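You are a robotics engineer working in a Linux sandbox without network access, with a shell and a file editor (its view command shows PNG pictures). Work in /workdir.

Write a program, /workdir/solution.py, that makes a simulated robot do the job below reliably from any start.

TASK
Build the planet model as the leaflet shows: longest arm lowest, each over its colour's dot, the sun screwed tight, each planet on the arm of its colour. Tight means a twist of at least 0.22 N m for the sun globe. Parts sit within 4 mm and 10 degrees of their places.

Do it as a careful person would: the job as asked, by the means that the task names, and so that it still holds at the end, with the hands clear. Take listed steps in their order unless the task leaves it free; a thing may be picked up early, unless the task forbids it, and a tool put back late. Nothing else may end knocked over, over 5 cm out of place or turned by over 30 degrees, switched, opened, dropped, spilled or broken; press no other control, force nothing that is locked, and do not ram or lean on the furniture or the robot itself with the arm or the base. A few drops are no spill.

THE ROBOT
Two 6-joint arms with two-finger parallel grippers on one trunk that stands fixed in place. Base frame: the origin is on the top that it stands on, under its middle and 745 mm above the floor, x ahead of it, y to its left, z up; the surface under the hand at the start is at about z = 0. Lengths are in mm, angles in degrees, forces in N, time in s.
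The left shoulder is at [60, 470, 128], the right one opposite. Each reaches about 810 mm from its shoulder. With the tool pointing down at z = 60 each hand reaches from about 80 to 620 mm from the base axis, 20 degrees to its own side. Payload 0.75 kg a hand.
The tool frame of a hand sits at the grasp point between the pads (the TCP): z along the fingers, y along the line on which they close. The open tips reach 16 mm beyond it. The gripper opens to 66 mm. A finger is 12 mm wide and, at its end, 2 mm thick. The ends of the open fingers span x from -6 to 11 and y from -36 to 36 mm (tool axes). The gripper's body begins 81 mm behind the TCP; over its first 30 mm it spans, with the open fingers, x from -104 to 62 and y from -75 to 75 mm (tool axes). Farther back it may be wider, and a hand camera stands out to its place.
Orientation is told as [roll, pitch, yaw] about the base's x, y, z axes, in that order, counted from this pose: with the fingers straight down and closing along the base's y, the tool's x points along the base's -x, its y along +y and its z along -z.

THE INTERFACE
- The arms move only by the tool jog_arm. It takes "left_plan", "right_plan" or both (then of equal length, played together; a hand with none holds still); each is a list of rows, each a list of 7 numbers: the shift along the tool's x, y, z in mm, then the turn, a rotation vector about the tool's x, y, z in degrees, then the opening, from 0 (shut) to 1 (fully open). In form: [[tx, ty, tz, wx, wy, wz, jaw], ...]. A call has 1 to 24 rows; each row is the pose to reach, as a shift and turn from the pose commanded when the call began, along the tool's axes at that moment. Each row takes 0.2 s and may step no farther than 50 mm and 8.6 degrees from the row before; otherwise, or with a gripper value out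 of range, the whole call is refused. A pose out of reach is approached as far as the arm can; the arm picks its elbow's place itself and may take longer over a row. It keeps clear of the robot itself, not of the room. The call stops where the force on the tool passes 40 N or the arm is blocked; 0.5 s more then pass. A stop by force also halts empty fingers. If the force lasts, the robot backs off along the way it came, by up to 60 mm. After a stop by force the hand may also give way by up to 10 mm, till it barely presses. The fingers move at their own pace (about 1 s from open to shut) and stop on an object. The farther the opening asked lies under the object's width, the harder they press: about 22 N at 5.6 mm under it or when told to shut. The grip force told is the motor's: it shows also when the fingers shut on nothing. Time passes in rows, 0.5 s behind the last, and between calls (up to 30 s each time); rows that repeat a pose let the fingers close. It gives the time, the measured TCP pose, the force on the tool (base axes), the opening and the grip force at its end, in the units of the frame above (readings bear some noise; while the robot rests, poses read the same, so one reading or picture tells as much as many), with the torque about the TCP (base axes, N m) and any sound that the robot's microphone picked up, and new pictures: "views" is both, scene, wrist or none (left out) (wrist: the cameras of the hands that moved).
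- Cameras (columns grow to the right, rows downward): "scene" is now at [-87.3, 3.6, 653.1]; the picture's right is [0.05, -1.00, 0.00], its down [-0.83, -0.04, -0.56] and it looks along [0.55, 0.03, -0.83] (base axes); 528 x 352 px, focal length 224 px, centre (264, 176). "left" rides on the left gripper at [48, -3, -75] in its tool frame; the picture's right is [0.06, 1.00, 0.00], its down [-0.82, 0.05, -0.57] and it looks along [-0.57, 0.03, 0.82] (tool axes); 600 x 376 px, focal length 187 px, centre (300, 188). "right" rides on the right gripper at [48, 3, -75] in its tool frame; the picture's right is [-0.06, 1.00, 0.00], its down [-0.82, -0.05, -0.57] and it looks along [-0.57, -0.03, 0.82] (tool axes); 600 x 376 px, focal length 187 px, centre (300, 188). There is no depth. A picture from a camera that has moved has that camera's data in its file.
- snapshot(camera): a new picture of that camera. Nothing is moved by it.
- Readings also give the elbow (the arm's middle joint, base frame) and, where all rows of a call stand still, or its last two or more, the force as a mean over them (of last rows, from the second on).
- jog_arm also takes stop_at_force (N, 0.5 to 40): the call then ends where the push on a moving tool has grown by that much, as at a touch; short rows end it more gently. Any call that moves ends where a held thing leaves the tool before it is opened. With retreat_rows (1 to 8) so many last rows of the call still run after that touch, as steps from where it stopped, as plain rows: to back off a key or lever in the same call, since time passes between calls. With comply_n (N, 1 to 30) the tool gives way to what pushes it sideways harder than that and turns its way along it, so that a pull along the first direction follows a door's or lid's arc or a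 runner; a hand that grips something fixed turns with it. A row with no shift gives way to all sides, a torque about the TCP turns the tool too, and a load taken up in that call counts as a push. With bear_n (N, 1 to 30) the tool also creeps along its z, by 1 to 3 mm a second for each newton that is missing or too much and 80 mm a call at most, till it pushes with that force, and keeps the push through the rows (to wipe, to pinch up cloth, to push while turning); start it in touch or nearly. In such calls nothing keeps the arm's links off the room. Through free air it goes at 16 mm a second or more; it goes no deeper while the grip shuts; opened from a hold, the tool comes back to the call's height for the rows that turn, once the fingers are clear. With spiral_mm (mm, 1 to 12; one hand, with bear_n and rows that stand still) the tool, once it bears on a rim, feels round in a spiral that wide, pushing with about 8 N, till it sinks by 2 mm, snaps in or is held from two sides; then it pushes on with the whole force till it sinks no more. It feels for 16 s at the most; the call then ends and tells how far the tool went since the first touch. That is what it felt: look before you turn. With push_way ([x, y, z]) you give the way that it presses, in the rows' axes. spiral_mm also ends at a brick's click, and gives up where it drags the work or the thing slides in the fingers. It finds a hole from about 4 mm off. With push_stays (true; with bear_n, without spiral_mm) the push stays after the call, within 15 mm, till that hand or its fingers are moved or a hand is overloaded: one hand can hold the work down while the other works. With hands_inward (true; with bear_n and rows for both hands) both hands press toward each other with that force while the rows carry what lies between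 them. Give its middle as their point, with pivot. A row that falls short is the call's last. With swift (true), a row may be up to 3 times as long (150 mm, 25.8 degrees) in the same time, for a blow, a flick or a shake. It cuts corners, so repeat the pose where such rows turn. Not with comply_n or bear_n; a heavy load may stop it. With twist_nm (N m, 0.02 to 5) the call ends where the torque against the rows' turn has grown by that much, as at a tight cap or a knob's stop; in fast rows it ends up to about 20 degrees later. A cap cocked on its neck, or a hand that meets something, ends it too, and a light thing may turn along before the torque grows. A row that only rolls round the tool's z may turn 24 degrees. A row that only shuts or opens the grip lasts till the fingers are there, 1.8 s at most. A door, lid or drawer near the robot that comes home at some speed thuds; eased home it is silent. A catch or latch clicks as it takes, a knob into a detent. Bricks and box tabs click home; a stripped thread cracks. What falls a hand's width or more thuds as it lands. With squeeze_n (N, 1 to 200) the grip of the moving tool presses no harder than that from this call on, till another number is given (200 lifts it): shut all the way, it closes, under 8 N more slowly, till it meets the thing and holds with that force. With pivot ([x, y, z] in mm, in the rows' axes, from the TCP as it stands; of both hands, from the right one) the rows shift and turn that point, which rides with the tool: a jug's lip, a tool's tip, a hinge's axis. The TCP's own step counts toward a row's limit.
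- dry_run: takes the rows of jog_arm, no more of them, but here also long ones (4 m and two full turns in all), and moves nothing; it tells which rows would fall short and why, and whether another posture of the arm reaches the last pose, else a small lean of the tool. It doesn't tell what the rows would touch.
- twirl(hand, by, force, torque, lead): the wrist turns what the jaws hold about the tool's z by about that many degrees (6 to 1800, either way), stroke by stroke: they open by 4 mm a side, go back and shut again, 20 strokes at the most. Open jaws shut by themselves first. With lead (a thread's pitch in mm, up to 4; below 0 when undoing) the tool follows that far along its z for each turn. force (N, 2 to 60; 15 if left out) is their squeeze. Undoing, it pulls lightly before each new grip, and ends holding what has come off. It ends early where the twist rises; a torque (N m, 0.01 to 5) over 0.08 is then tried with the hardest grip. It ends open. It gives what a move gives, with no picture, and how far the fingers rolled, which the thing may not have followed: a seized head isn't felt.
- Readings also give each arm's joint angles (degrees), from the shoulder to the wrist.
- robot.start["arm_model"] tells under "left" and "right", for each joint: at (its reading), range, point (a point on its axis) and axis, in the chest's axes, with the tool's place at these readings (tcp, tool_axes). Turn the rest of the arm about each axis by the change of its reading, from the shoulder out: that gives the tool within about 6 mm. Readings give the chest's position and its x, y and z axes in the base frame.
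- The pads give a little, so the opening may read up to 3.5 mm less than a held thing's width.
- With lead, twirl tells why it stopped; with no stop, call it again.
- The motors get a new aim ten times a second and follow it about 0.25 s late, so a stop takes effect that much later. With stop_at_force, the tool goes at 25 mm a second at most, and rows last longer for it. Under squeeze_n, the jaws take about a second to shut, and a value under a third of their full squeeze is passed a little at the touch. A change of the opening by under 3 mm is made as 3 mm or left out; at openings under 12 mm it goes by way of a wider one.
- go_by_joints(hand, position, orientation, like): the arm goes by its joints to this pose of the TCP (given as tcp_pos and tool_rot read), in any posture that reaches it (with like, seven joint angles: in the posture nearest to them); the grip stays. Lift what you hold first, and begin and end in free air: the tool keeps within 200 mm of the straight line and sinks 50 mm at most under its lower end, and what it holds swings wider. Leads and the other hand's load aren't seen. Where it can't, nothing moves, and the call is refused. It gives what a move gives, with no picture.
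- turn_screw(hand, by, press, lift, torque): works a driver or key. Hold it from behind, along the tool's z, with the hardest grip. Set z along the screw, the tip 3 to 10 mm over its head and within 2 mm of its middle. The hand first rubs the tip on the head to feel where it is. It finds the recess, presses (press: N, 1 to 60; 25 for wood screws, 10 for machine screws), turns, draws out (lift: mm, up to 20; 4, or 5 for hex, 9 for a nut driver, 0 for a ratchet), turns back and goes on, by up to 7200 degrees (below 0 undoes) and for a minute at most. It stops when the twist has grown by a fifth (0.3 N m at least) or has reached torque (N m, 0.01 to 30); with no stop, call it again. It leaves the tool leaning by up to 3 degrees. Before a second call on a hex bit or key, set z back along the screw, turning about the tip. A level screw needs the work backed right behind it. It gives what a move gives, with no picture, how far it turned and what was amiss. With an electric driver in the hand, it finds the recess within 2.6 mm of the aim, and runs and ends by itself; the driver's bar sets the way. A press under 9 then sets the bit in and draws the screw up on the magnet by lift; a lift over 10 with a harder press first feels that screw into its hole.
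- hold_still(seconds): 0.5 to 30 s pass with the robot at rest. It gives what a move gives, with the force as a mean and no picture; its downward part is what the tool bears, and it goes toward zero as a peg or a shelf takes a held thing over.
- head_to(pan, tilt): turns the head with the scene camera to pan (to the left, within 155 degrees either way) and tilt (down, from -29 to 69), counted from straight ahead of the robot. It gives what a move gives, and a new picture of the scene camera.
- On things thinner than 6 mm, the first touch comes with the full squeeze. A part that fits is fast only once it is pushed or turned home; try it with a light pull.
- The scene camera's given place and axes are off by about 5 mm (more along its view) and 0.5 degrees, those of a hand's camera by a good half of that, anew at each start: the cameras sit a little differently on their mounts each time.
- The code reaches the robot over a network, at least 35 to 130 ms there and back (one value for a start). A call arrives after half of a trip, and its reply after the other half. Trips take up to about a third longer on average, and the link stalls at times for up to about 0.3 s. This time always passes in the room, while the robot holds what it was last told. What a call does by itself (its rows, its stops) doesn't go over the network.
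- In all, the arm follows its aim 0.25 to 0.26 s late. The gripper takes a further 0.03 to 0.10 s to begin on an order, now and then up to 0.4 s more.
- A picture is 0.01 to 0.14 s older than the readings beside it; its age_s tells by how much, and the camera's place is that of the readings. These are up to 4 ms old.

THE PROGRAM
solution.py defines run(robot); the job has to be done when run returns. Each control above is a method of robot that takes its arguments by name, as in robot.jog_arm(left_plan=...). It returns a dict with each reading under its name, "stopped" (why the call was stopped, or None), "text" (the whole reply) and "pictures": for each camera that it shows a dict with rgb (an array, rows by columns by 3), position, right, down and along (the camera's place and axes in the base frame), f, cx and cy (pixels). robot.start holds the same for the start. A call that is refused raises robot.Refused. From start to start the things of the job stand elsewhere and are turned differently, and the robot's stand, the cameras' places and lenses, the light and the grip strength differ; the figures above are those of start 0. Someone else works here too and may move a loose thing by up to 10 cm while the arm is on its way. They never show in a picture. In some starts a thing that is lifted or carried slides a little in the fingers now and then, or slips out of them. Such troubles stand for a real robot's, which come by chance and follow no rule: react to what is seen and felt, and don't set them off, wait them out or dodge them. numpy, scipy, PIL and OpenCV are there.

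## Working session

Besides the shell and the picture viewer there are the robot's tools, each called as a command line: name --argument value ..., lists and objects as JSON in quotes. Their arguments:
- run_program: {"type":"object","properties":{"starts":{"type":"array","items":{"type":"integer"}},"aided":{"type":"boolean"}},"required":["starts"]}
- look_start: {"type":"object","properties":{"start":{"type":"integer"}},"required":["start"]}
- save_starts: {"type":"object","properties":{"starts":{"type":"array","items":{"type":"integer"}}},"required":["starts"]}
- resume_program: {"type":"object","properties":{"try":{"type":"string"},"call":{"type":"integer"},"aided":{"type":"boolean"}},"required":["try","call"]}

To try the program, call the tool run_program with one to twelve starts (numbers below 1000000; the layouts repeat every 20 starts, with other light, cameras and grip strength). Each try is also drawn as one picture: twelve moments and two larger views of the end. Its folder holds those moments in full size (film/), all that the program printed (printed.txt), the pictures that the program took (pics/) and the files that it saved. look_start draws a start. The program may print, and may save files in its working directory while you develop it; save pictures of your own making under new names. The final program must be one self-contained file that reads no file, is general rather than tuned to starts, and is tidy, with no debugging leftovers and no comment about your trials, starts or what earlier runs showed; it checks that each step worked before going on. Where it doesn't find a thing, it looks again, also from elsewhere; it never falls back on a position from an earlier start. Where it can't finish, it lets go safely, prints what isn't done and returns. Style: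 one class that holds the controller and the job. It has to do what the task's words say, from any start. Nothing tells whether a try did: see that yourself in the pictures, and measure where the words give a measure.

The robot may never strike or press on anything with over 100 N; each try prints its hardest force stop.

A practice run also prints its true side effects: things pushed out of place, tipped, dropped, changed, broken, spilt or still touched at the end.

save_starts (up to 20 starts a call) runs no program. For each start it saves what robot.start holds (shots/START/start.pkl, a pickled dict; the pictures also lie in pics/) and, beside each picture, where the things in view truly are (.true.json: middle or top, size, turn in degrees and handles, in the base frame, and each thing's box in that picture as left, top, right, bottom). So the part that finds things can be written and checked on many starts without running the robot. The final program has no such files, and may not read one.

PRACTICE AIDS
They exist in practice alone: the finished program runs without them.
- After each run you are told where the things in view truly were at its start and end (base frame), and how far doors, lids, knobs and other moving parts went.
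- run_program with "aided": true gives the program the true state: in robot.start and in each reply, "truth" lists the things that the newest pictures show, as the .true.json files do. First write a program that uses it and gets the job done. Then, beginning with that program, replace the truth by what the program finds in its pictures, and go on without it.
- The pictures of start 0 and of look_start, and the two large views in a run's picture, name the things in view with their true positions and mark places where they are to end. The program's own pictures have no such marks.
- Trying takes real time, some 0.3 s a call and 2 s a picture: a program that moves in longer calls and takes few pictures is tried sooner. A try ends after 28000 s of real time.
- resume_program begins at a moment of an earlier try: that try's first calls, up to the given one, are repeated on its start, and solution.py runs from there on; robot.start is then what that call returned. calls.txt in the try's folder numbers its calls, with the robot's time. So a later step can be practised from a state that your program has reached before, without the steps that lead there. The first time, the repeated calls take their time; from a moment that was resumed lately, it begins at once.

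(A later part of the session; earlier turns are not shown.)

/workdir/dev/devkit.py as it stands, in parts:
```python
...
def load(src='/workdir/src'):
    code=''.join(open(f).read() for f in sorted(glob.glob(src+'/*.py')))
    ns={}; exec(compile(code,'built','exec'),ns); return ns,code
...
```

```bash
cd /workdir; cat runs/007_start1/log.txt; python3 -c "
import pickle,numpy as np
np.set_printoptions(precision=2,suppress=True,linewidth=220,floatmode='fixed',sign=' ')
o=pickle.load(open('runs/007_start1/out.pkl','rb')); q0=o[0][2]
for t,c,q,qr,f,tt in o: print(t[:5].ljust(5),q-q0,c-q)
"
```

```text
[c2 v0 t5 w5] [-0.19 -2.43 -0.9  -0.18 -0.3  -0.25] [0.19 0.05 0.25 0.16 0.3  0.25]
pre   [ 0.00  0.00  0.00  0.00  0.00  0.00] [ 0.02 -0.22  0.08 -0.05  0.04  0.08]
up    [-0.02 -0.01  0.04  0.00 -0.03 -0.02] [ 0.04 -0.21  0.04 -0.06  0.07  0.10]
up    [ 0.05 -0.03  0.27 -0.11 -0.03  0.08] [ 0.02 -0.14 -0.14  0.10  0.12  0.05]
up    [ 0.01  0.17  0.22 -0.08  0.12  0.04] [ 0.11 -0.29 -0.04  0.13  0.02  0.15]
up    [ 0.08  0.21  0.19 -0.09  0.21  0.11] [ 0.09 -0.29  0.04  0.19 -0.01  0.12]
up    [ 0.11  0.18  0.48  0.02  0.14  0.11] [ 0.11 -0.20 -0.20  0.13  0.10  0.17]
up    [ 0.19  0.12  0.64 -0.00  0.04  0.20] [ 0.08 -0.10 -0.31  0.20  0.25  0.14]
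up    [ 0.23  0.41  0.54  0.13  0.44  0.20] [ 0.09 -0.33 -0.16  0.12 -0.10  0.18]
up    [ 0.24  0.42  0.53  0.23  0.44  0.19] [ 0.13 -0.29 -0.11  0.07 -0.05  0.25]
up    [ 0.26  0.42  0.73  0.23  0.34  0.21] [ 0.16 -0.24 -0.25  0.12  0.10  0.28]
up    [ 0.35  0.47  0.69  0.32  0.42  0.26] [ 0.12 -0.24 -0.16  0.08  0.07  0.27]
up    [ 0.36  0.40  0.99  0.32  0.29  0.28] [ 0.16 -0.12 -0.41  0.13  0.25  0.30]
up    [ 0.42  0.44  0.98  0.32  0.37  0.34] [ 0.15 -0.11 -0.35  0.18  0.22  0.29]
up    [ 0.56  0.76  1.02  0.30  0.50  0.58] [ 0.06 -0.38 -0.34  0.25  0.14  0.10]
up    [ 0.57  0.77  1.01  0.40  0.50  0.57] [ 0.10 -0.34 -0.28  0.20  0.19  0.16]
up    [ 0.64  0.71  1.16  0.38  0.41  0.64] [ 0.08 -0.23 -0.39  0.27  0.33  0.15]
up    [ 0.69  0.85  0.97  0.48  0.56  0.66] [ 0.08 -0.32 -0.14  0.21  0.24  0.17]
up    [ 0.80  0.85  1.12  0.46  0.41  0.78] [ 0.02 -0.27 -0.24  0.29  0.44  0.10]
up    [ 0.79  1.09  1.17  0.82  1.00  0.78] [ 0.08 -0.46 -0.24 -0.02 -0.10  0.16]
up    [ 0.79  1.09  1.18  0.82  0.98  0.78] [ 0.13 -0.41 -0.20  0.03 -0.03  0.21]
up    [ 0.79  1.09  1.18  0.82  0.98  0.78] [ 0.18 -0.36 -0.15  0.08  0.02  0.26]
up    [ 0.88  1.21  1.22  0.81  0.92  0.88] [ 0.14 -0.43 -0.14  0.14  0.12  0.21]
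up    [ 1.05  1.27  1.21  0.78  0.97  1.04] [ 0.02 -0.44 -0.08  0.22  0.12  0.09]
up    [ 1.12  1.27  1.21  0.77  0.98  1.11] [ 0.00 -0.39 -0.03  0.28  0.17  0.07]
up    [ 1.18  1.23  1.30  0.87  1.02  1.15] [-0.01 -0.30 -0.07  0.23  0.17  0.08]
up    [ 1.30  1.21  1.50  0.85  0.93  1.27] [-0.08 -0.23 -0.22  0.30  0.31  0.01]
up    [ 1.30  1.29  1.51  0.86  0.95  1.28] [-0.03 -0.26 -0.18  0.34  0.34  0.05]
up    [ 1.31  1.67  1.58  1.12  1.38  1.33] [ 0.01 -0.59 -0.20  0.13 -0.04  0.05]
up    [ 1.31  1.67  1.58  1.12  1.38  1.33] [ 0.06 -0.54 -0.15  0.18  0.01  0.10]
up    [ 1.38  1.70  1.55  1.21  1.37  1.38] [ 0.04 -0.52 -0.07  0.14  0.07  0.11]
up    [ 1.44  1.74  1.51  1.21  1.46  1.43] [ 0.03 -0.51  0.01  0.19  0.03  0.10]
mid   [ 1.47  1.65  1.64  1.20  1.43  1.47] [-0.03 -1.10 -0.45 -0.00  0.03 -0.03]
pre   [ 1.49  1.64  1.66  1.19  1.32  1.48] [-0.04 -2.13 -0.85  0.04  0.05 -0.10]
down  [ 1.45  1.63  1.69  1.30  1.30  1.43] [-0.01 -2.12 -0.87 -0.07  0.06 -0.04]
down  [ 1.47  1.64  1.67  1.30  1.31  1.44] [-0.07 -2.18 -0.90 -0.12  0.01 -0.11]
down  [ 1.46  1.64  1.64  1.09  1.34  1.49] [-0.12 -2.23 -0.93  0.04 -0.08 -0.20]
down  [ 1.48  1.65  1.44  1.07  1.34  1.51] [-0.18 -2.29 -0.77  0.01 -0.13 -0.27]
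down  [ 1.49  1.65  1.31  1.06  1.36  1.52] [-0.24 -2.35 -0.70 -0.03 -0.20 -0.33]
down  [ 1.48  1.57  1.35  0.86  1.23  1.46] [-0.29 -2.31 -0.78  0.12 -0.12 -0.33]
down  [ 1.38  1.59  1.30  0.88  1.26  1.36] [-0.23 -2.38 -0.79  0.06 -0.19 -0.27]
down  [ 1.27  1.14  1.27  0.90  0.72  1.33] [-0.17 -1.98 -0.81 -0.02  0.29 -0.29]
down  [ 1.21  1.11  1.32  0.90  0.61  1.27] [-0.17 -2.00 -0.91 -0.07  0.35 -0.29]
down  [ 1.13  1.18  1.19  0.93  0.76  1.18] [-0.14 -2.12 -0.83 -0.14  0.15 -0.25]
down  [ 1.13  1.14  1.02  0.91  0.78  1.18] [-0.18 -2.13 -0.70 -0.18  0.08 -0.30]
down  [ 1.16  1.11  1.08  0.50  0.69  1.23] [-0.27 -2.15 -0.82  0.18  0.13 -0.39]
down  [ 1.15  1.10  0.89  0.50  0.78  1.21] [-0.30 -2.19 -0.68  0.13 -0.02 -0.42]
down  [ 1.05  1.17  0.27  0.50  1.13  1.10] [-0.25 -2.31 -0.11  0.08 -0.41 -0.37]
down  [ 0.91  1.15  0.33  0.53  1.09  0.96] [-0.16 -2.34 -0.21 -0.00 -0.43 -0.28]
down  [ 0.94  1.07  0.24  0.37  0.57  1.02] [-0.24 -2.31 -0.18  0.11  0.05 -0.39]
down  [ 0.94  1.07  0.24  0.37  0.57  1.02] [-0.29 -2.36 -0.23  0.06 -0.00 -0.44]
down  [ 0.85  1.03  0.28  0.39  0.57  0.93] [-0.25 -2.37 -0.32 -0.01 -0.05 -0.40]
down  [ 0.72  1.00  0.33  0.42  0.55  0.80] [-0.18 -2.39 -0.42 -0.09 -0.08 -0.32]
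down  [ 0.75  0.87  0.23  0.31  0.49  0.76] [-0.25 -2.31 -0.36 -0.03 -0.07 -0.32]
down  [ 0.52  0.89  0.12  0.33  0.47  0.62] [-0.07 -2.38 -0.30 -0.10 -0.11 -0.24]
down  [ 0.51  0.89  0.12  0.36  0.47  0.50] [-0.11 -2.43 -0.36 -0.18 -0.16 -0.17]
down  [ 0.42  0.79  0.26  0.38  0.44  0.41] [-0.07 -2.38 -0.54 -0.25 -0.17 -0.13]
down  [ 0.38  0.69  0.15  0.27  0.35  0.40] [-0.08 -2.33 -0.48 -0.18 -0.14 -0.17]
down  [ 0.37  0.70  0.13  0.27  0.35  0.39] [-0.12 -2.39 -0.52 -0.24 -0.19 -0.21]
down  [ 0.23  0.65  0.15  0.30  0.29  0.25] [-0.03 -2.39 -0.59 -0.31 -0.17 -0.12]
down  [ 0.23  0.52  0.12  0.17  0.15  0.29] [-0.09 -2.31 -0.61 -0.24 -0.09 -0.20]
down  [ 0.18  0.49  0.15  0.18  0.05  0.23] [-0.08 -2.33 -0.69 -0.30 -0.04 -0.20]
down  [ 0.12  0.42 -0.02  0.19  0.19  0.16] [-0.07 -2.31 -0.57 -0.35 -0.22 -0.18]
down  [ 0.08  0.43 -0.03  0.20  0.19  0.12] [-0.08 -2.37 -0.61 -0.41 -0.28 -0.19]
mid   [ 0.08  0.45 -0.06  0.20  0.20  0.13] [-0.00 -1.21 -0.29 -0.01 -0.01 -0.00]
pre   [ 0.08  0.74  0.37  0.45  0.27  0.06] [ 0.19 -0.26 -0.14 -0.09  0.22  0.31]
up5   [ 0.68  1.21  1.09  0.62  0.77  0.72] [ 0.09 -0.23 -0.37  0.24  0.22  0.15]
up5   [ 1.05  1.81  1.36  1.37  1.44  1.01] [ 0.22 -0.33 -0.14 -0.01  0.05  0.37]
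up5   [ 1.45  2.12  2.18  2.02  1.56  1.36] [ 0.32 -0.14 -0.45 -0.16  0.43  0.52]
up5   [ 2.19  2.74  2.39  2.25  2.18  2.16] [ 0.08 -0.26 -0.17  0.11  0.31  0.21]
up5   [ 2.64  3.19  2.90  2.68  2.88  2.55] [ 0.13 -0.21 -0.18  0.18  0.11  0.33]
up5   [ 3.20  3.79  3.55  3.22  3.34  3.41] [ 0.07 -0.31 -0.33  0.14  0.15 -0.04]
up5   [ 3.70  4.15  4.00  3.86  3.64  3.79] [ 0.07 -0.17 -0.27 -0.00  0.35  0.08]
up5   [ 4.07  4.83  4.28  4.28  4.31  4.22] [ 0.20 -0.36 -0.06  0.08  0.18  0.15]
up5   [ 4.57  5.18  5.11  4.69  4.47  4.55] [ 0.20 -0.21 -0.38  0.17  0.52  0.32]
up5   [ 5.03  5.77  5.36  5.56  5.20  4.99] [ 0.24 -0.29 -0.13 -0.20  0.29  0.38]
mid   [ 5.12  5.79  5.33  5.38  5.32  5.12] [-0.09 -1.22 -0.30  0.18 -0.12 -0.13]
pre   [ 4.96  5.76  5.36  5.42  4.93  4.93] [-0.12 -2.42 -0.90 -0.03 -0.03 -0.19]
down5 [ 4.65  5.26  4.53  4.77  4.84  4.74] [-0.31 -2.43 -0.58  0.11 -0.44 -0.50]
down5 [ 3.89  4.61  4.34  4.52  3.95  3.97] [-0.05 -2.28 -0.89 -0.14 -0.05 -0.23]
down5 [ 3.41  4.36  3.54  4.04  3.58  3.47] [-0.07 -2.52 -0.59 -0.15 -0.18 -0.23]
down5 [ 3.01  3.75  3.08  3.39  3.34  3.09] [-0.18 -2.41 -0.63 -0.00 -0.44 -0.35]
down5 [ 2.56  3.09  2.65  2.90  2.60  2.70] [-0.22 -2.25 -0.69 -0.01 -0.20 -0.46]
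down5 [ 2.04  2.87  2.01  2.32  2.24  2.19] [-0.20 -2.53 -0.55  0.06 -0.34 -0.45]
down5 [ 1.54  2.23  1.75  1.94  1.56  1.66] [-0.20 -2.40 -0.80 -0.06 -0.17 -0.42]
down5 [ 1.15  1.96  0.93  1.21  1.43  1.24] [-0.31 -2.63 -0.47  0.18 -0.53 -0.50]
down5 [ 0.43  1.22  0.66  0.90  0.57  0.59] [-0.09 -2.38 -0.70 -0.01 -0.17 -0.35]
down5 [-0.22  0.69 -0.03  0.68  0.31 -0.20] [ 0.06 -2.35 -0.51 -0.30 -0.41 -0.06]
alt   [ 0.02  1.01  0.77  0.99  0.46  0.06] [ 0.25  0.03 -0.25  0.15  0.44  0.29]
alt   [-0.72  0.31 -0.47  0.27  0.25 -0.68] [ 0.01 -2.35 -0.76 -0.06 -0.54 -0.07]
alt   [ 0.04  1.67 -0.34  1.00  1.12  0.08] [ 0.23 -0.62  0.86  0.15 -0.22  0.27]
alt   [-0.57  0.48 -0.76  0.23  0.26 -0.52] [-0.14 -2.52 -0.48 -0.02 -0.55 -0.23]
alt   [-0.08  1.24  0.50  1.04  0.60 -0.14] [ 0.35 -0.20  0.02  0.10  0.30  0.49]
alt   [-0.34  0.21 -0.44  0.06  0.12 -0.25] [-0.37 -2.25 -0.79  0.15 -0.42 -0.50]
alt   [-0.05  1.38  0.28  1.03  0.59 -0.12] [ 0.32 -0.34  0.24  0.12  0.32  0.47]
alt   [-0.41  0.38 -0.37  0.40  0.07 -0.41] [-0.30 -2.43 -0.86 -0.19 -0.36 -0.34]
alt   [ 0.09  1.09  0.90  1.00  0.25  0.03] [ 0.18 -0.05 -0.38  0.15  0.65  0.32]
alt   [-0.61  0.49 -0.16  0.66 -0.27 -0.67] [-0.10 -2.53 -1.08 -0.45 -0.03 -0.08]
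alt   [ 0.12  1.08  0.93  1.19  0.43  0.11] [ 0.15 -0.04 -0.41 -0.04  0.48  0.24]
alt   [-0.51  0.20  0.33  0.35 -0.35 -0.59] [-0.20 -2.24 -1.57 -0.14  0.06 -0.16]
degau [-0.13  0.91 -0.38  0.80  0.63 -0.24] [ 0.10 -2.27 -0.17  0.09 -0.24  0.17]
degau [-0.34  0.78  0.09  0.71  0.09 -0.32] [-0.07 -0.42 -0.26 -0.24  0.14 -0.01]
degau [-0.14  0.77  0.19  0.80  0.50 -0.15] [ 0.11 -2.13 -0.75  0.09 -0.11  0.08]
degau [-0.31  0.84 -0.07  0.64  0.39 -0.37] [-0.10 -0.48 -0.10 -0.17 -0.17  0.04]
degau [-0.23  0.91 -0.38  0.90  0.62 -0.26] [ 0.20 -2.27 -0.18 -0.02 -0.24  0.19]
degau [-0.35  0.94  0.12  0.54  0.01 -0.38] [-0.06 -0.58 -0.28 -0.07  0.22  0.05]
degau [-0.05  0.83  0.18  0.66  0.25 -0.02] [ 0.02 -2.19 -0.74  0.23  0.14 -0.05]
degau [-0.33  0.55  0.85  0.73 -0.03 -0.31] [-0.09 -0.19 -1.01 -0.26  0.26 -0.02]
```

```bash
cd /workdir && ls && wc -l src/*.py dev/*.py && cat src/00_head.py src/10_motion.py
```

```text
dev
mont.py
pics
runs
shots
solution.py
src
start0
tmp
   86 src/00_head.py
  196 src/10_motion.py
  208 src/20_camera.py
   36 dev/devkit.py
   34 dev/ex.py
   31 dev/kin.py
   95 dev/vis0.py
  686 total
"""Builds the planet model: eight arms on the post, the sun on top, a planet on each arm.

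Lengths are in mm and angles in degrees. Poses are 4 x 4 matrices.
"""
import cv2
import numpy as np
from numpy.linalg import inv, norm
from scipy import ndimage
from scipy.optimize import least_squares

UP = np.array([0.0, 0.0, 1.0])
JOINTS = [0, 1, 3, 4, 5, 6]
SHOULDER = {"left": np.array([60.0, 470.0, 128.0]), "right": np.array([60.0, -470.0, 128.0])}

DISC_TOP = 18.0
POST_TOP = 119.0
DOT_RADIUS = 8.8
# colour: (direction on the disc, distance of the dot from the post, colour of the dot)
DOTS = {
    "purple": (0, 86, (60, 45, 120)), "teal": (180, 86, (55, 140, 135)),
    "yellow": (120, 86, (160, 140, 50)), "orange": (300, 86, (165, 95, 45)),
    "red": (60, 86, (150, 45, 35)), "blue": (240, 86, (35, 80, 150)),
    "white": (0, 62, (170, 165, 150)), "grey": (180, 62, (100, 95, 90)),
}


def rot(vector):
    """Rotation matrix of a rotation vector."""
    return cv2.Rodrigues(np.radians(np.asarray(vector, float)))[0]


def rotvec(matrix):
    """Rotation vector of a rotation matrix."""
    m = matrix[:3, :3]
    v = np.array([m[2, 1] - m[1, 2], m[0, 2] - m[2, 0], m[1, 0] - m[0, 1]]) / 2
    if np.trace(m) < -0.9:
        return np.degrees(cv2.Rodrigues(np.ascontiguousarray(m))[0].ravel())
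    return np.degrees(v * np.arctan2(norm(v), (np.trace(m) - 1) / 2) / max(norm(v), 1e-12))


def frame(place=(0, 0, 0), turn=(0, 0, 0)):
    """Pose from a place and a rotation vector or matrix."""
    pose = np.eye(4)
    pose[:3, :3] = rot(turn) if np.ndim(turn) == 1 else turn
    pose[:3, 3] = place
    return pose


def nudge(six):
    return frame(six[:3], six[3:6])


def apply(pose, points):
    return np.asarray(points, float) @ pose[:3, :3].T + pose[:3, 3]


def unit(vectors):
    vectors = np.asarray(vectors, float)
    return vectors / np.maximum(norm(vectors, axis=-1, keepdims=True), 1e-9)


def heading(angle):
    angle = np.radians(angle)
    return np.stack([np.cos(angle), np.sin(angle), 0 * angle], -1)


def azimuth(vector):
    return np.degrees(np.arctan2(vector[1], vector[0]))


def wrap(angle):
    return (angle + 180) % 360 - 180


def tool_turn(direction, lean):
    """Fingers down, then tipped toward `direction` by `lean`; the hand's camera trails behind."""
    return rot([0, 0, direction]) @ rot([0, -lean, 0]) @ np.diag([-1.0, 1.0, -1.0])


class Trouble(Exception):
    """A step could not be done."""


class PlanetModelBuilder:
    """The controller of both arms and the job that it does."""

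    def __init__(self, robot):
        self.robot = robot
        self.reading = robot.start
        self.chain, self.mount, self.offset, self.mount_error = {}, {}, {}, {}
        self.command, self.jaw, self.drag = {}, {}, {}
        self.sightings, self.base = [], None
        for hand in SHOULDER:
            model = robot.start["arm_model"][hand]
            chest = np.array([0.0, 0.0, SHOULDER[hand][2]])
            axes = unit(np.array(model["axis"])[JOINTS])
            left, _, right = np.linalg.svd(np.array(model["tool_axes"]).T)
            tool = frame(model["tcp"] + chest, left @ right)
            self.chain[hand] = (np.array(model["at"])[JOINTS], np.array(model["point"])[JOINTS] + chest,
                                axes, tool, np.array(model["range"])[JOINTS])
            self.mount[hand] = inv(tool) @ self.stated_camera(robot.start["pictures"][hand])
            self.offset[hand] = np.zeros(6)
            self.mount_error[hand] = np.zeros(6)
            self.command[hand] = self.joints(hand)
            self.jaw[hand] = 1.0
            self.drag[hand] = np.zeros((2, 6))

    # ------------------------------------------------------------------ kinematics

    def forward(self, hand, angles, jacobian=False):
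        """Tool pose at these joint angles and, if asked, its change per degree of each joint."""
        rest, points, axes, tool, _ = self.chain[hand]
        pose, lines = np.eye(4), []
        for point, axis, angle in zip(points, axes, angles - rest):
            lines.append((pose[:3, :3] @ point + pose[:3, 3], pose[:3, :3] @ axis))
            turn = rot(axis * angle)
            pose = pose @ frame(point - turn @ point, turn)
        pose = pose @ tool
        if not jacobian:
            return pose
        points, axes = np.array(lines).transpose(1, 0, 2)
        return pose, np.vstack([np.radians(np.cross(axes, pose[:3, 3] - points)).T, axes.T])

    def inverse(self, hand, pose, seed):
        """Joint angles near `seed` that give the pose; None if there are none."""
        angles = np.array(seed, float)
        for _ in range(40):
            now, jacobian = self.forward(hand, angles, True)
            error = np.r_[pose[:3, 3] - now[:3, 3], rotvec(pose[:3, :3] @ now[:3, :3].T)]
            if abs(error).max() < 1e-3:
                return angles
            step = np.linalg.lstsq(jacobian, error, rcond=1e-6)[0]
            angles += step * min(1.0, 25 / abs(step).max())
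        return None

    def posture(self, hand, pose, margin=6.0):
        """Joint readings that put the true tool at the pose, elbow up and clear of the limits."""
        wrist = pose[:3, 3] - 200 * pose[:3, 2] - SHOULDER[hand]
        if not 170 < norm(wrist) < 592:
            return None
        axes, limits = self.chain[hand][2], self.chain[hand][4]
        seed = np.array([azimuth(wrist) * axes[0, 2], 0, 90, 0, 80, 0])
        seed[5] = rotvec(self.forward(hand, seed)[:3, :3].T @ pose[:3, :3])[2]
        seed[5] *= np.sign(self.forward(hand, seed, True)[1][3:, 5] @ self.forward(hand, seed)[:3, 2])
        angles = self.inverse(hand, pose, seed)
        if angles is None:
            return None
        angles = wrap(angles - self.offset[hand])
        inside = (angles > limits[:, 0] + margin) & (angles < limits[:, 1] - margin)
        return angles if inside.all() and angles[4] > 12 else None

    def joints(self, hand):
        """Joint readings, refined by the finer reading of the tool's pose."""
        roll, pitch, yaw = self.reading[hand + "_tool_rot"]
        turn = rot([0, 0, yaw]) @ rot([0, pitch, 0]) @ rot([roll, 0, 0]) @ tool_turn(0, 0)
        coarse = np.array(self.reading[hand + "_joint angles"])[JOINTS]
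        fine = self.inverse(hand, frame(self.reading[hand + "_tcp_pos"], turn), coarse)
        return coarse if fine is None else fine

    def tool(self, hand):
        """True pose of the tool."""
        return self.forward(hand, self.joints(hand) + self.offset[hand])

    # ------------------------------------------------------------------ motion

    def dead_band(self, hand, angles):
        """How far a joint's command must lead it to move it down (first row) or up (second row)."""
        pose, jacobian = self.forward(hand, angles, True)
        weight = -np.degrees(jacobian[2] + np.cross(jacobian[3:].T, np.radians(-120 * pose[:3, 2]))[:, 2]) / 1000
        low = [-0.19, min(-5.1 * weight[1], -0.5), -0.9, -0.17 - 5 * weight[3], -0.3, -0.25]
        high = [0.19, 0.05, 0.25, 0.17 - 5 * weight[3], 0.3, 0.25]
        return np.array([low, high]) + self.drag[hand]

    def send(self, hand, commands, look=False, **options):
        """Plays a list of joint commands as rows of jog_arm."""
        rows, last = [], self.command[hand]
        for angles in commands:
            step = inv(self.forward(hand, last)) @ self.forward(hand, angles)
            count = int(max(norm(step[:3, 3]) / 44, norm(rotvec(step)) / 7.8)) + 1
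            rows += [last + (angles - last) * (i + 1) / count for i in range(count)]
            last = angles
        while rows:
            batch, rows = rows[:24], rows[24:]
            origin = inv(self.forward(hand, self.command[hand]))
            steps = [origin @ self.forward(hand, angles) for angles in batch]
            plan = [[*map(float, step[:3, 3]), *map(float, rotvec(step)), float(self.jaw[hand])] for step in steps]
            views = "wrist" if look and not rows else "none"
            self.reading = self.robot.jog_arm(**{hand + "_plan": plan}, views=views, **options)
            self.command[hand] = batch[-1]
            if self.reading["stopped"]:
                self.after_stop(hand)
                return None
        return self.view(hand) if look else None

    def after_stop(self, hand):
        """After a stop the robot holds the hand about where it stands."""
        self.note("stopped", hand, self.reading["stopped"])
        angles = self.joints(hand)
        self.command[hand] = angles + self.dead_band(hand, angles).mean(0)

    def follow(self, hand, path, look=False, rest=0, **options):
        """Takes the joints along a path, leading each one by its friction in the way that it goes."""
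        now = self.joints(hand)
        lead, commands = self.command[hand] - now, []
        for index, angles in enumerate(path):
            low, high = self.dead_band(hand, angles)
            change = angles - now
            moving = abs(change) > 0.015
            lead = np.where(moving, np.where(change > 0, high, low), np.clip(lead, low + 0.05, high - 0.05))
            if index == 0 and len(path) > 1:
                commands.append(now + lead)
            now = np.where(moving, angles, now)
            commands.append(now + lead)
        return self.send(hand, commands + commands[-1:] * rest, look, **options)

    def travel(self, hand, pose, look=False):
        """Goes to a pose by the joints, through free air."""
        goal, now = self.posture(hand, pose, 2.0), self.joints(hand)
        if goal is None:
            raise Trouble(f"the {hand} hand can't reach {np.round(pose[:3, 3])}")
        step = inv(self.forward(hand, now)) @ self.forward(hand, goal)
        count = int(max(norm(step[:3, 3]) / 32, abs(goal - now).max() / 7, norm(rotvec(step)) / 6.5)) + 1
        shares = np.r_[np.linspace(0, 1, count + 1)[1:-1], 1 - 0.4 / count, 1 - 0.1 / count, 1]
        return self.follow(hand, [now + (goal - now) * share for share in shares], look, rest=1)

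    def glide(self, hand, pose, step=10.0, look=False, **options):
        """Goes to a pose in a straight line, `step` mm a row."""
        start, angles = self.tool(hand), self.joints(hand) + self.offset[hand]
        shift, turn = pose[:3, 3] - start[:3, 3], rotvec(pose[:3, :3] @ start[:3, :3].T)
        count = int(max(norm(shift) / step, norm(turn) / min(6, step))) + 1
        shares = np.linspace(0, 1, count + 1)[1:]
        if norm(shift) / count > 3:
            shares = np.r_[shares[:-1], 1 - 0.4 / count, 1 - 0.12 / count, 1]
        path = []
        for share in shares:
            angles = self.inverse(hand, frame(start[:3, 3] + shift * share, rot(turn * share) @ start[:3, :3]), angles)
            if angles is None:
                raise Trouble(f"the {hand} hand can't reach {np.round(pose[:3, 3])}")
            path.append(angles - self.offset[hand])
        return self.follow(hand, path, look, **options)

    def settle(self, hand, pose, point=(0, 0, 0), within=0.3, height=0.8, tries=7):
        """Creeps until a point of the tool lies where `pose` puts it; returns what is left, level."""
        scale = np.array([1 / within, 1 / within, 1 / height, 2.5, 2.5, 2.5])
        for attempt in range(tries + 1):
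            now = self.joints(hand)
            tool, jacobian = self.forward(hand, now + self.offset[hand], True)
            lever = tool[:3, :3] @ np.asarray(point, float)
            jacobian[:3] += np.radians(np.cross(jacobian[3:].T, lever)).T
            error = np.r_[apply(pose, point) - apply(tool, point), rotvec(pose[:3, :3] @ tool[:3, :3].T)]
            if attempt == tries or max(norm((error * scale)[:2]), abs(error * scale)[2:].max()) < 1:
                break
            stiff = np.diag([4.0, 6.0, 4.0, 1.0, 1.0, 1.0])
            change = np.linalg.lstsq(np.vstack([jacobian * scale[:, None], stiff]),
                                     np.r_[error * scale, np.zeros(6)], rcond=None)[0]
            free = abs(change) > [0.03, 0.08, 0.06, 0.03, 0.03, 0.15]
            if not free.any():
                break
            change = np.zeros(6)
            change[free] = np.linalg.lstsq(np.vstack([jacobian * scale[:, None], stiff / 3])[:, free],
                                           np.r_[error * scale, np.zeros(6)], rcond=None)[0]
            self.follow(hand, [now + change])
            self.learn_drag(hand, now, change)
        return norm(error[:2])

    def learn_drag(self, hand, before, wanted):
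        """Corrects the dead band by what a small free move of the joints fell short or overshot."""
        missed = wanted - (self.joints(hand) - before)
        for joint in np.nonzero(abs(wanted) > 0.015)[0]:
            side = int(wanted[joint] > 0)
            self.drag[hand][side, joint] += np.clip(0.6 * missed[joint], -0.15, 0.15)
        self.drag[hand] = np.clip(self.drag[hand], -0.5, 0.5)

    def grip(self, hand, opening, look=False, **options):
        """Sets the fingers' opening in mm and returns what they reached."""
        self.jaw[hand] = float(np.clip(opening / 66, 0, 1))
        self.send(hand, [self.command[hand]] * 2, look, **options)
        return self.reading[hand + "_gripper_width"]

    def note(self, *words):
        pass
```

```bash
cd /workdir && cat src/20_camera.py dev/devkit.py solution.py mont.py
```

```text
    # ------------------------------------------------------------------ cameras

    @staticmethod
    def stated_camera(picture):
        left, _, right = np.linalg.svd(np.array([picture["right"], picture["down"], picture["along"]]).T)
        return frame(picture["position"], left @ right)

    def view(self, camera):
        """The newest picture of a camera, with the joint readings that go with it."""
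        picture = self.reading["pictures"][camera]
        view = {"camera": camera, "image": picture["rgb"].astype(np.float32), "f": picture["f"],
                "middle": np.array([picture["cx"], picture["cy"]]) - 0.5, "pose": self.stated_camera(picture)}
        if camera != "scene":
            view["angles"] = self.inverse(camera, view["pose"] @ inv(self.mount[camera]), self.joints(camera))
            view["width"] = self.reading[camera + "_gripper_width"]
            self.place_view(view)
        return view

    def place_view(self, view):
        hand = view["camera"]
        view["tool"] = self.forward(hand, view["angles"] + self.offset[hand])
        view["pose"] = view["tool"] @ self.mount[hand] @ nudge(self.mount_error[hand])

    def look(self, camera):
        self.reading = {**self.reading, **self.robot.snapshot(camera=camera)}
        return self.view(camera)

    @staticmethod
    def project(view, points):
        local = (np.asarray(points) - view["pose"][:3, 3]) @ view["pose"][:3, :3]
        return local[..., :2] / np.maximum(local[..., 2:], 1.0) * view["f"] + view["middle"]

    @staticmethod
    def rays(view, pixels):
        flat = (np.asarray(pixels, float) - view["middle"]) / view["f"]
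        return unit(np.concatenate([flat, np.ones(flat.shape[:-1] + (1,))], -1) @ view["pose"][:3, :3].T)

    def on_level(self, view, pixels, height):
        """Where the rays through these pixels meet a level plane."""
        rays, eye = self.rays(view, pixels), view["pose"][:3, 3]
        return eye + rays * (height - eye[2]) / np.minimum(rays[..., 2:], -0.02)

    @staticmethod
    def sample(image, pixels):
        """Values of a picture at sub-pixel places; NaN outside it."""
        flat = pixels.reshape(-1, 2)[:, ::-1].T
        layers = image.reshape(image.shape[:2] + (-1,))
        values = [ndimage.map_coordinates(layers[..., i], flat, order=1, cval=np.nan) for i in range(layers.shape[2])]
        return np.stack(values, -1).reshape(pixels.shape[:-1] + image.shape[2:])

    # ------------------------------------------------------------------ the base

    @staticmethod
    def dot_places():
        return np.array([heading(angle) * radius + UP * DISC_TOP for angle, radius, _ in DOTS.values()])

    def search_base(self, view, near, span):
        """Rough pose of the base within `span` of a place, by its dark disc and its ring of dots."""
        cell, half = 2.0, span + 110
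        grid = np.mgrid[-half:half:cell, -half:half:cell]
        points = np.stack([near[0] + grid[1], near[1] + grid[0], np.full_like(grid[0], DISC_TOP)], -1)
        plan = cv2.GaussianBlur(np.nan_to_num(self.sample(view["image"], self.project(view, points))), (0, 0), 1.2)
        red, blue, top = plan[..., 0], plan[..., 2], plan.max(2)
        navy = (blue > red * 1.15 + 1) & (top < 95) & (blue > 16)
        wood = (red > blue * 1.2) & (top > 45)
        if navy.sum() < 500:
            return None
        radius = np.hypot(*np.mgrid[-55:56, -55:56]) * cell
        disc = cv2.filter2D(np.float32(navy - 1.5 * wood), -1, np.float32(radius < 97), borderType=0)
        disc += 2 * cv2.filter2D(np.float32(1.0 * wood - navy), -1, np.float32(radius > 101), borderType=0) * 0.5
        row, column = np.unravel_index(disc.argmax(), disc.shape)
        ground = np.median(plan[navy], 0)
        shade = plan / (plan.sum(2, keepdims=True) + 1e-3)
        bright = np.clip(norm(plan - ground, axis=2) / 40, 0, 1) * (top > 1.3 * ground.max())
        around = cv2.blur(np.float32(navy), (15, 15))
        maps = [np.pad(cv2.dilate(np.float32(bright * np.minimum(around * 3, 1) * np.exp(
            -(norm(shade - np.array(colour) / sum(colour), axis=2) / 0.1) ** 2)), np.ones((3, 3))), 60)
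            for _, _, colour in DOTS.values()]
        best = (0, None)
        for angle in range(0, 360, 2):
            cells = np.round(self.dot_places() @ rot([0, 0, angle]).T / cell).astype(int)
            score = sum(m[row + y + 50:row + y + 71, column + x + 50:column + x + 71] for m, (x, y, _) in zip(maps, cells))
            score = cv2.GaussianBlur(score, (0, 0), 1)
            if score.max() > best[0]:
                y, x = np.unravel_index(score.argmax(), score.shape)
                place = [near[0] - half + (column + x - 10) * cell, near[1] - half + (row + y - 10) * cell, 0]
                best = (score.max(), frame(place, [0, 0, angle]))
        return best[1] if best[0] > 1.5 else None

    def find_dots(self, view, base, reach):
        """Indices and exact pixels of the dots that show, searched within `reach` of where `base` puts them."""
        spokes = heading(np.arange(0, 360, 15.0))
        radii = np.arange(DOT_RADIUS - reach, DOT_RADIUS + reach, 0.25)
        basis, every = np.c_[spokes[:, :2], np.ones(len(spokes))], np.arange(len(spokes))
        indices, pixels = [], []
        for index, middle in enumerate(self.dot_places()):
            good = np.zeros(1)
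            for _ in range(2):
                lines = self.sample(view["image"], self.project(view, apply(base, middle + radii[:, None] * spokes[:, None])))
                if np.isnan(lines).any():
                    good = np.zeros(1)
                    break
                inner = np.median(lines[:, :3].reshape(-1, 3), 0)
                outer = np.median(lines[:, -8:-4].reshape(-1, 3), 0)
                share = (lines - outer) @ (inner - outer) / (norm(inner - outer) ** 2 + 1e-6)
                edge = np.argmax(share < 0.5, 1)
                good = (edge > 2) & (edge < len(radii) - 7) & (norm(inner - outer) > 20)
                edge = np.clip(edge, 1, len(radii) - 7)
                good &= norm(lines[every, edge + 6] - outer, axis=1) < 0.3 * norm(inner - outer)
                if good.sum() < 10:
                    break
                found = radii[edge] - 0.25 * (0.5 - share[every, edge]) / (share[every, edge - 1] - share[every, edge] + 1e-9)
                for _ in range(3):
                    circle = np.linalg.lstsq(basis[good], found[good], rcond=None)[0]
                    miss = abs(found - basis @ circle)
                    good &= miss < max(0.35, 2.5 * np.median(miss[good]))
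                middle = middle + [circle[0], circle[1], 0]
            if good.sum() >= 14 and abs(circle[2] - DOT_RADIUS) < 0.9:
                indices.append(index)
                pixels.append(self.project(view, apply(base, middle)))
        return np.array(indices, int), np.array(pixels).reshape(-1, 2)

    def sight_base(self, view, guess, tilt=0.02):
        """Fits the base to the dots in one picture; returns its pose there and the dots, or None."""
        pose = guess
        for reach in (7, 5, 4):
            indices, pixels = self.find_dots(view, pose, reach)
            if len(indices) < 3:
                return None
            dots = self.dot_places()[indices]

            def misses(six):
                seen = self.project(view, apply(guess @ nudge(six), dots)) - pixels
                return np.r_[seen.ravel(), six * [0.002, 0.002, tilt / 3, tilt, tilt, 0.002]]

            fit = least_squares(misses, np.zeros(6), loss="soft_l1", f_scale=0.2)
            pose = guess @ nudge(fit.x)
        good = norm(fit.fun[:-6].reshape(-1, 2), axis=1) < 0.5
        return (pose, indices[good], pixels[good]) if good.sum() >= 3 else None

    def solve_calibration(self):
        """Fits the joints' offsets, the cameras' mounts and the base's places to all sightings of the dots."""
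        hands, stands = list(SHOULDER), sorted({sighting["stand"] for sighting in self.sightings})
        guesses = {sighting["stand"]: sighting["base"] for sighting in self.sightings}
        spread = np.r_[np.tile([1.5, 0.7, 0.7, 2.5, 2.5, 2.5, 3, 3, 3, 0.35, 0.35, 0.35], 2), np.full(3 * len(stands), 50)]

        def base_of(values, stand):
            x, y, yaw = values[24 + 3 * stands.index(stand):][:3]
            return frame(guesses[stand][:3, 3] * [1, 1, 0] + [x, y, 0], [0, 0, azimuth(guesses[stand][:3, 0]) + yaw])

        def misses(values):
            out = [values / spread * 0.25]
            for sighting in self.sightings:
                hand = sighting["camera"]
                own = values[12 * hands.index(hand):][:12]
                pose = self.forward(hand, sighting["angles"] + own[:6]) @ self.mount[hand] @ nudge(own[6:])
                dots = apply(base_of(values, sighting["stand"]), self.dot_places()[sighting["dots"]])
                out.append((self.project({**sighting, "pose": pose}, dots) - sighting["pixels"]).ravel())
            return np.concatenate(out)

        start = np.r_[np.concatenate([np.r_[self.offset[h], self.mount_error[h]] for h in hands]), np.zeros(3 * len(stands))]
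        start = least_squares(misses, start, loss="soft_l1", f_scale=2.0, x_scale=spread, max_nfev=12).x
        fit = least_squares(misses, start, loss="cauchy", f_scale=0.6, x_scale=spread, max_nfev=12)
        for index, hand in enumerate(hands):
            self.offset[hand], self.mount_error[hand] = fit.x[12 * index:][:6], fit.x[12 * index:][6:12]
        self.base = base_of(fit.x, self.sightings[-1]["stand"])
        self.note("calibrated", fit.x[:12], fit.x[12:24], self.base[:2, 3], azimuth(self.base[:3, 0]), np.median(abs(fit.fun[len(start):])))
        return np.median(abs(fit.fun[len(start):]))

    def park(self, hand):
        self.travel(hand, frame([330, np.sign(SHOULDER[hand][1]) * 420, 290], tool_turn(0, 0)))

    def take_command(self, hand):
        """Sends a hand to its parking place by an absolute order, so that its command is known exactly."""
        pose = frame([330, np.sign(SHOULDER[hand][1]) * 420, 290], tool_turn(0, 0))
        self.reading = self.robot.go_by_joints(hand=hand, position=pose[:3, 3].tolist(), orientation=[0, 0, 0])
        self.command[hand] = self.inverse(hand, pose, self.joints(hand))

    def calibrate(self, hand):
        """Looks at the base from several sides and postures."""
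        # turn of the view, its slant from the vertical, its distance, and the sideways tip of the hand
        for turn, slant, distance, tip in ((0, 30, 330, 0), (-55, 25, 300, 10), (-100, 15, 270, -8), (-30, 45, 330, -15),
                                           (0, 15, 260, 0), (35, 45, 330, 15), (100, 15, 270, 8), (55, 25, 300, -10)):
            middle = self.base[:3, 3]
            direction = azimuth(middle - SHOULDER[hand]) + turn
            eye = middle + distance * (UP * np.cos(np.radians(slant)) - heading(direction) * np.sin(np.radians(slant)))
            for back in range(0, 200, 20):
                place = eye - back * unit((middle - SHOULDER[hand]) * [1, 1, 0])
                sight = unit(middle - place)
                across = unit(np.cross(sight, heading(direction)))
                aim = frame(place, np.c_[-across, np.cross(sight, -across), sight]) @ frame(turn=[-18, 0, 0])
                pose = aim @ frame(turn=[0, 0, tip]) @ inv(self.mount[hand])
                if self.posture(hand, pose) is not None:
                    break
            else:
                continue
            view = self.travel(hand, pose, look=True)
            rough = self.search_base(view, middle, 130)
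            seen = None if rough is None else self.sight_base(view, rough)
            self.note("calibration view", hand, pose[:3, 3], seen and (seen[0][:3, 3], azimuth(seen[0][:3, 0]), len(seen[1])))
            if seen and len(seen[1]) >= 4:
                moved = norm(seen[0][:2, 3] - middle[:2]) > 35
                stand = self.sightings[-1]["stand"] + moved if self.sightings else 0
                self.sightings.append({**view, "image": None, "base": seen[0], "dots": seen[1], "pixels": seen[2], "stand": stand})
                if moved:
                    self.base = frame(seen[0][:3, 3] * [1, 1, 0], [0, 0, azimuth(seen[0][:3, 0])])
        return self.solve_calibration()

"""development harness: logs, saves views and state"""
import sys,glob,pickle,time,os
import numpy as np
np.set_printoptions(precision=2,suppress=True,linewidth=220)
def load(src='/workdir/src'):
    code=''.join(open(f).read() for f in sorted(glob.glob(src+'/*.py')))
    ns={}; exec(compile(code,'built','exec'),ns); return ns,code
class Spy:
    def __init__(s,robot): s._r=robot; s.start=robot.start; s.Refused=robot.Refused; s.n=0
    def __getattr__(s,k):
        f=getattr(s._r,k)
        def g(**a):
            r=f(**a); s.n+=1
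            return r
        return g
def dev(Base):
    class Dev(Base):
        def __init__(s,robot,state=None):
            s.logf=open('log.txt','a'); s.nview=0; os.makedirs('v',exist_ok=True); s.t0=time.time()
            robot=Spy(robot)
            if state is None: super().__init__(robot)
            else:
                d=pickle.load(open(state,'rb')); robot.n=d.pop('_n'); s.__dict__.update(d); s.robot=robot; s.reading={**s.reading,**robot.start}
        def note(s,*w):
            print(f"[c{s.robot.n} v{s.nview} t{s.reading.get('t',0):.0f} w{time.time()-s.t0:.0f}]",*[round(float(x),2) if isinstance(x,(float,np.floating)) else x for x in w],file=s.logf,flush=True)
        def view(s,c):
            v=super().view(c); s.nview+=1; v['n']=s.nview
            pickle.dump({**v,'image':v['image'].astype('u1'),'truth':s.reading.get('truth'),'call':s.robot.n},open(f'v/{s.nview:03d}.pkl','wb'))
            return v
        def save(s,name):
            d={k:v for k,v in s.__dict__.items() if k not in('robot','logf','t0')}; d['_n']=s.robot.n
            pickle.dump(d,open(f'state_{name}.pkl','wb')); s.note('STATE',name,'call',s.robot.n)
        def truth(s,name,r=None):
            for t in (r or s.reading).get('truth') or []:
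                if t['name'].startswith(name): return t
    return Dev
import sys; sys.path.insert(0,'/workdir/dev')
import devkit; ns,_=devkit.load(); globals().update(ns)
import pickle
def run(robot):
    c=devkit.dev(PlanetModelBuilder)(robot)
    h='left'; c.take_command(h)
    P=frame([250,0,190],tool_turn(-65,15)); c.travel(h,P)
    q=c.joints(h); out=[]
    def go(cmds,tag):
        c.send(h,cmds); out.append((tag,cmds[-1],c.joints(h),np.array(c.reading[h+'_joint angles'])[JOINTS],c.reading[h+'_force'],c.reading['t']))
    lo,hi=c.dead_band(h,q); c.note(lo,hi)
    go([q+hi-.2],'pre')
    for i in range(30): go([q+hi-.2+.05*i],'up')
    q=c.joints(h); go([q+(lo+hi)/2],'mid'); go([q+lo+.2],'pre')
    for i in range(30): go([q+lo+.2-.05*i],'down')
    q=c.joints(h); go([q+(lo+hi)/2],'mid'); go([q+hi],'pre')
    for i in range(10): go([q+hi+.5*i+.1*k for k in range(1,6)],'up5')
    q=c.joints(h); go([q+(lo+hi)/2],'mid'); go([q+lo],'pre')
    for i in range(10): go([q+lo-.5*i-.1*k for k in range(1,6)],'down5')
    q=c.joints(h)
    for i in range(12): go([q+[hi+.3,lo-.3][i%2]],'alt')
    for i in range(8): go([q+(lo+hi)/2+(-1)**(k+i)*((hi-lo)/2+.5-.08*k) for k in range(12) for _ in range(2)],'degauss')
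    pickle.dump(out,open('out.pkl','wb'))
import sys,cv2,numpy as np
# usage: mont.py out scale cols rot gamma files...
out,sc,cols,rot,gam=sys.argv[1],float(sys.argv[2]),int(sys.argv[3]),int(sys.argv[4]),float(sys.argv[5])
ims=[]
for f in sys.argv[6:]:
    crop=None
    if ':' in f: f,c=f.split(':'); crop=list(map(int,c.split(',')))
    im=cv2.imread(f)
    if crop: im=im[crop[1]:crop[3],crop[0]:crop[2]]
    if rot: im=im[::-1,::-1]
    im=(255*(im/255.)**gam).astype(np.uint8)
    im=cv2.resize(im,None,fx=sc,fy=sc,interpolation=cv2.INTER_CUBIC if sc>1 else cv2.INTER_AREA)
    cv2.putText(im,f.split('/')[-1][:-4],(3,14),0,0.5,(0,255,0),1)
    ims.append(im)
H=max(i.shape[0] for i in ims);W=max(i.shape[1] for i in ims)
ims=[cv2.copyMakeBorder(i,0,H-i.shape[0],0,W-i.shape[1],0) for i in ims]
while len(ims)%cols: ims.append(np.zeros_like(ims[0]))
cv2.imwrite(out,np.vstack([np.hstack(ims[i:i+cols]) for i in range(0,len(ims),cols)]))
```

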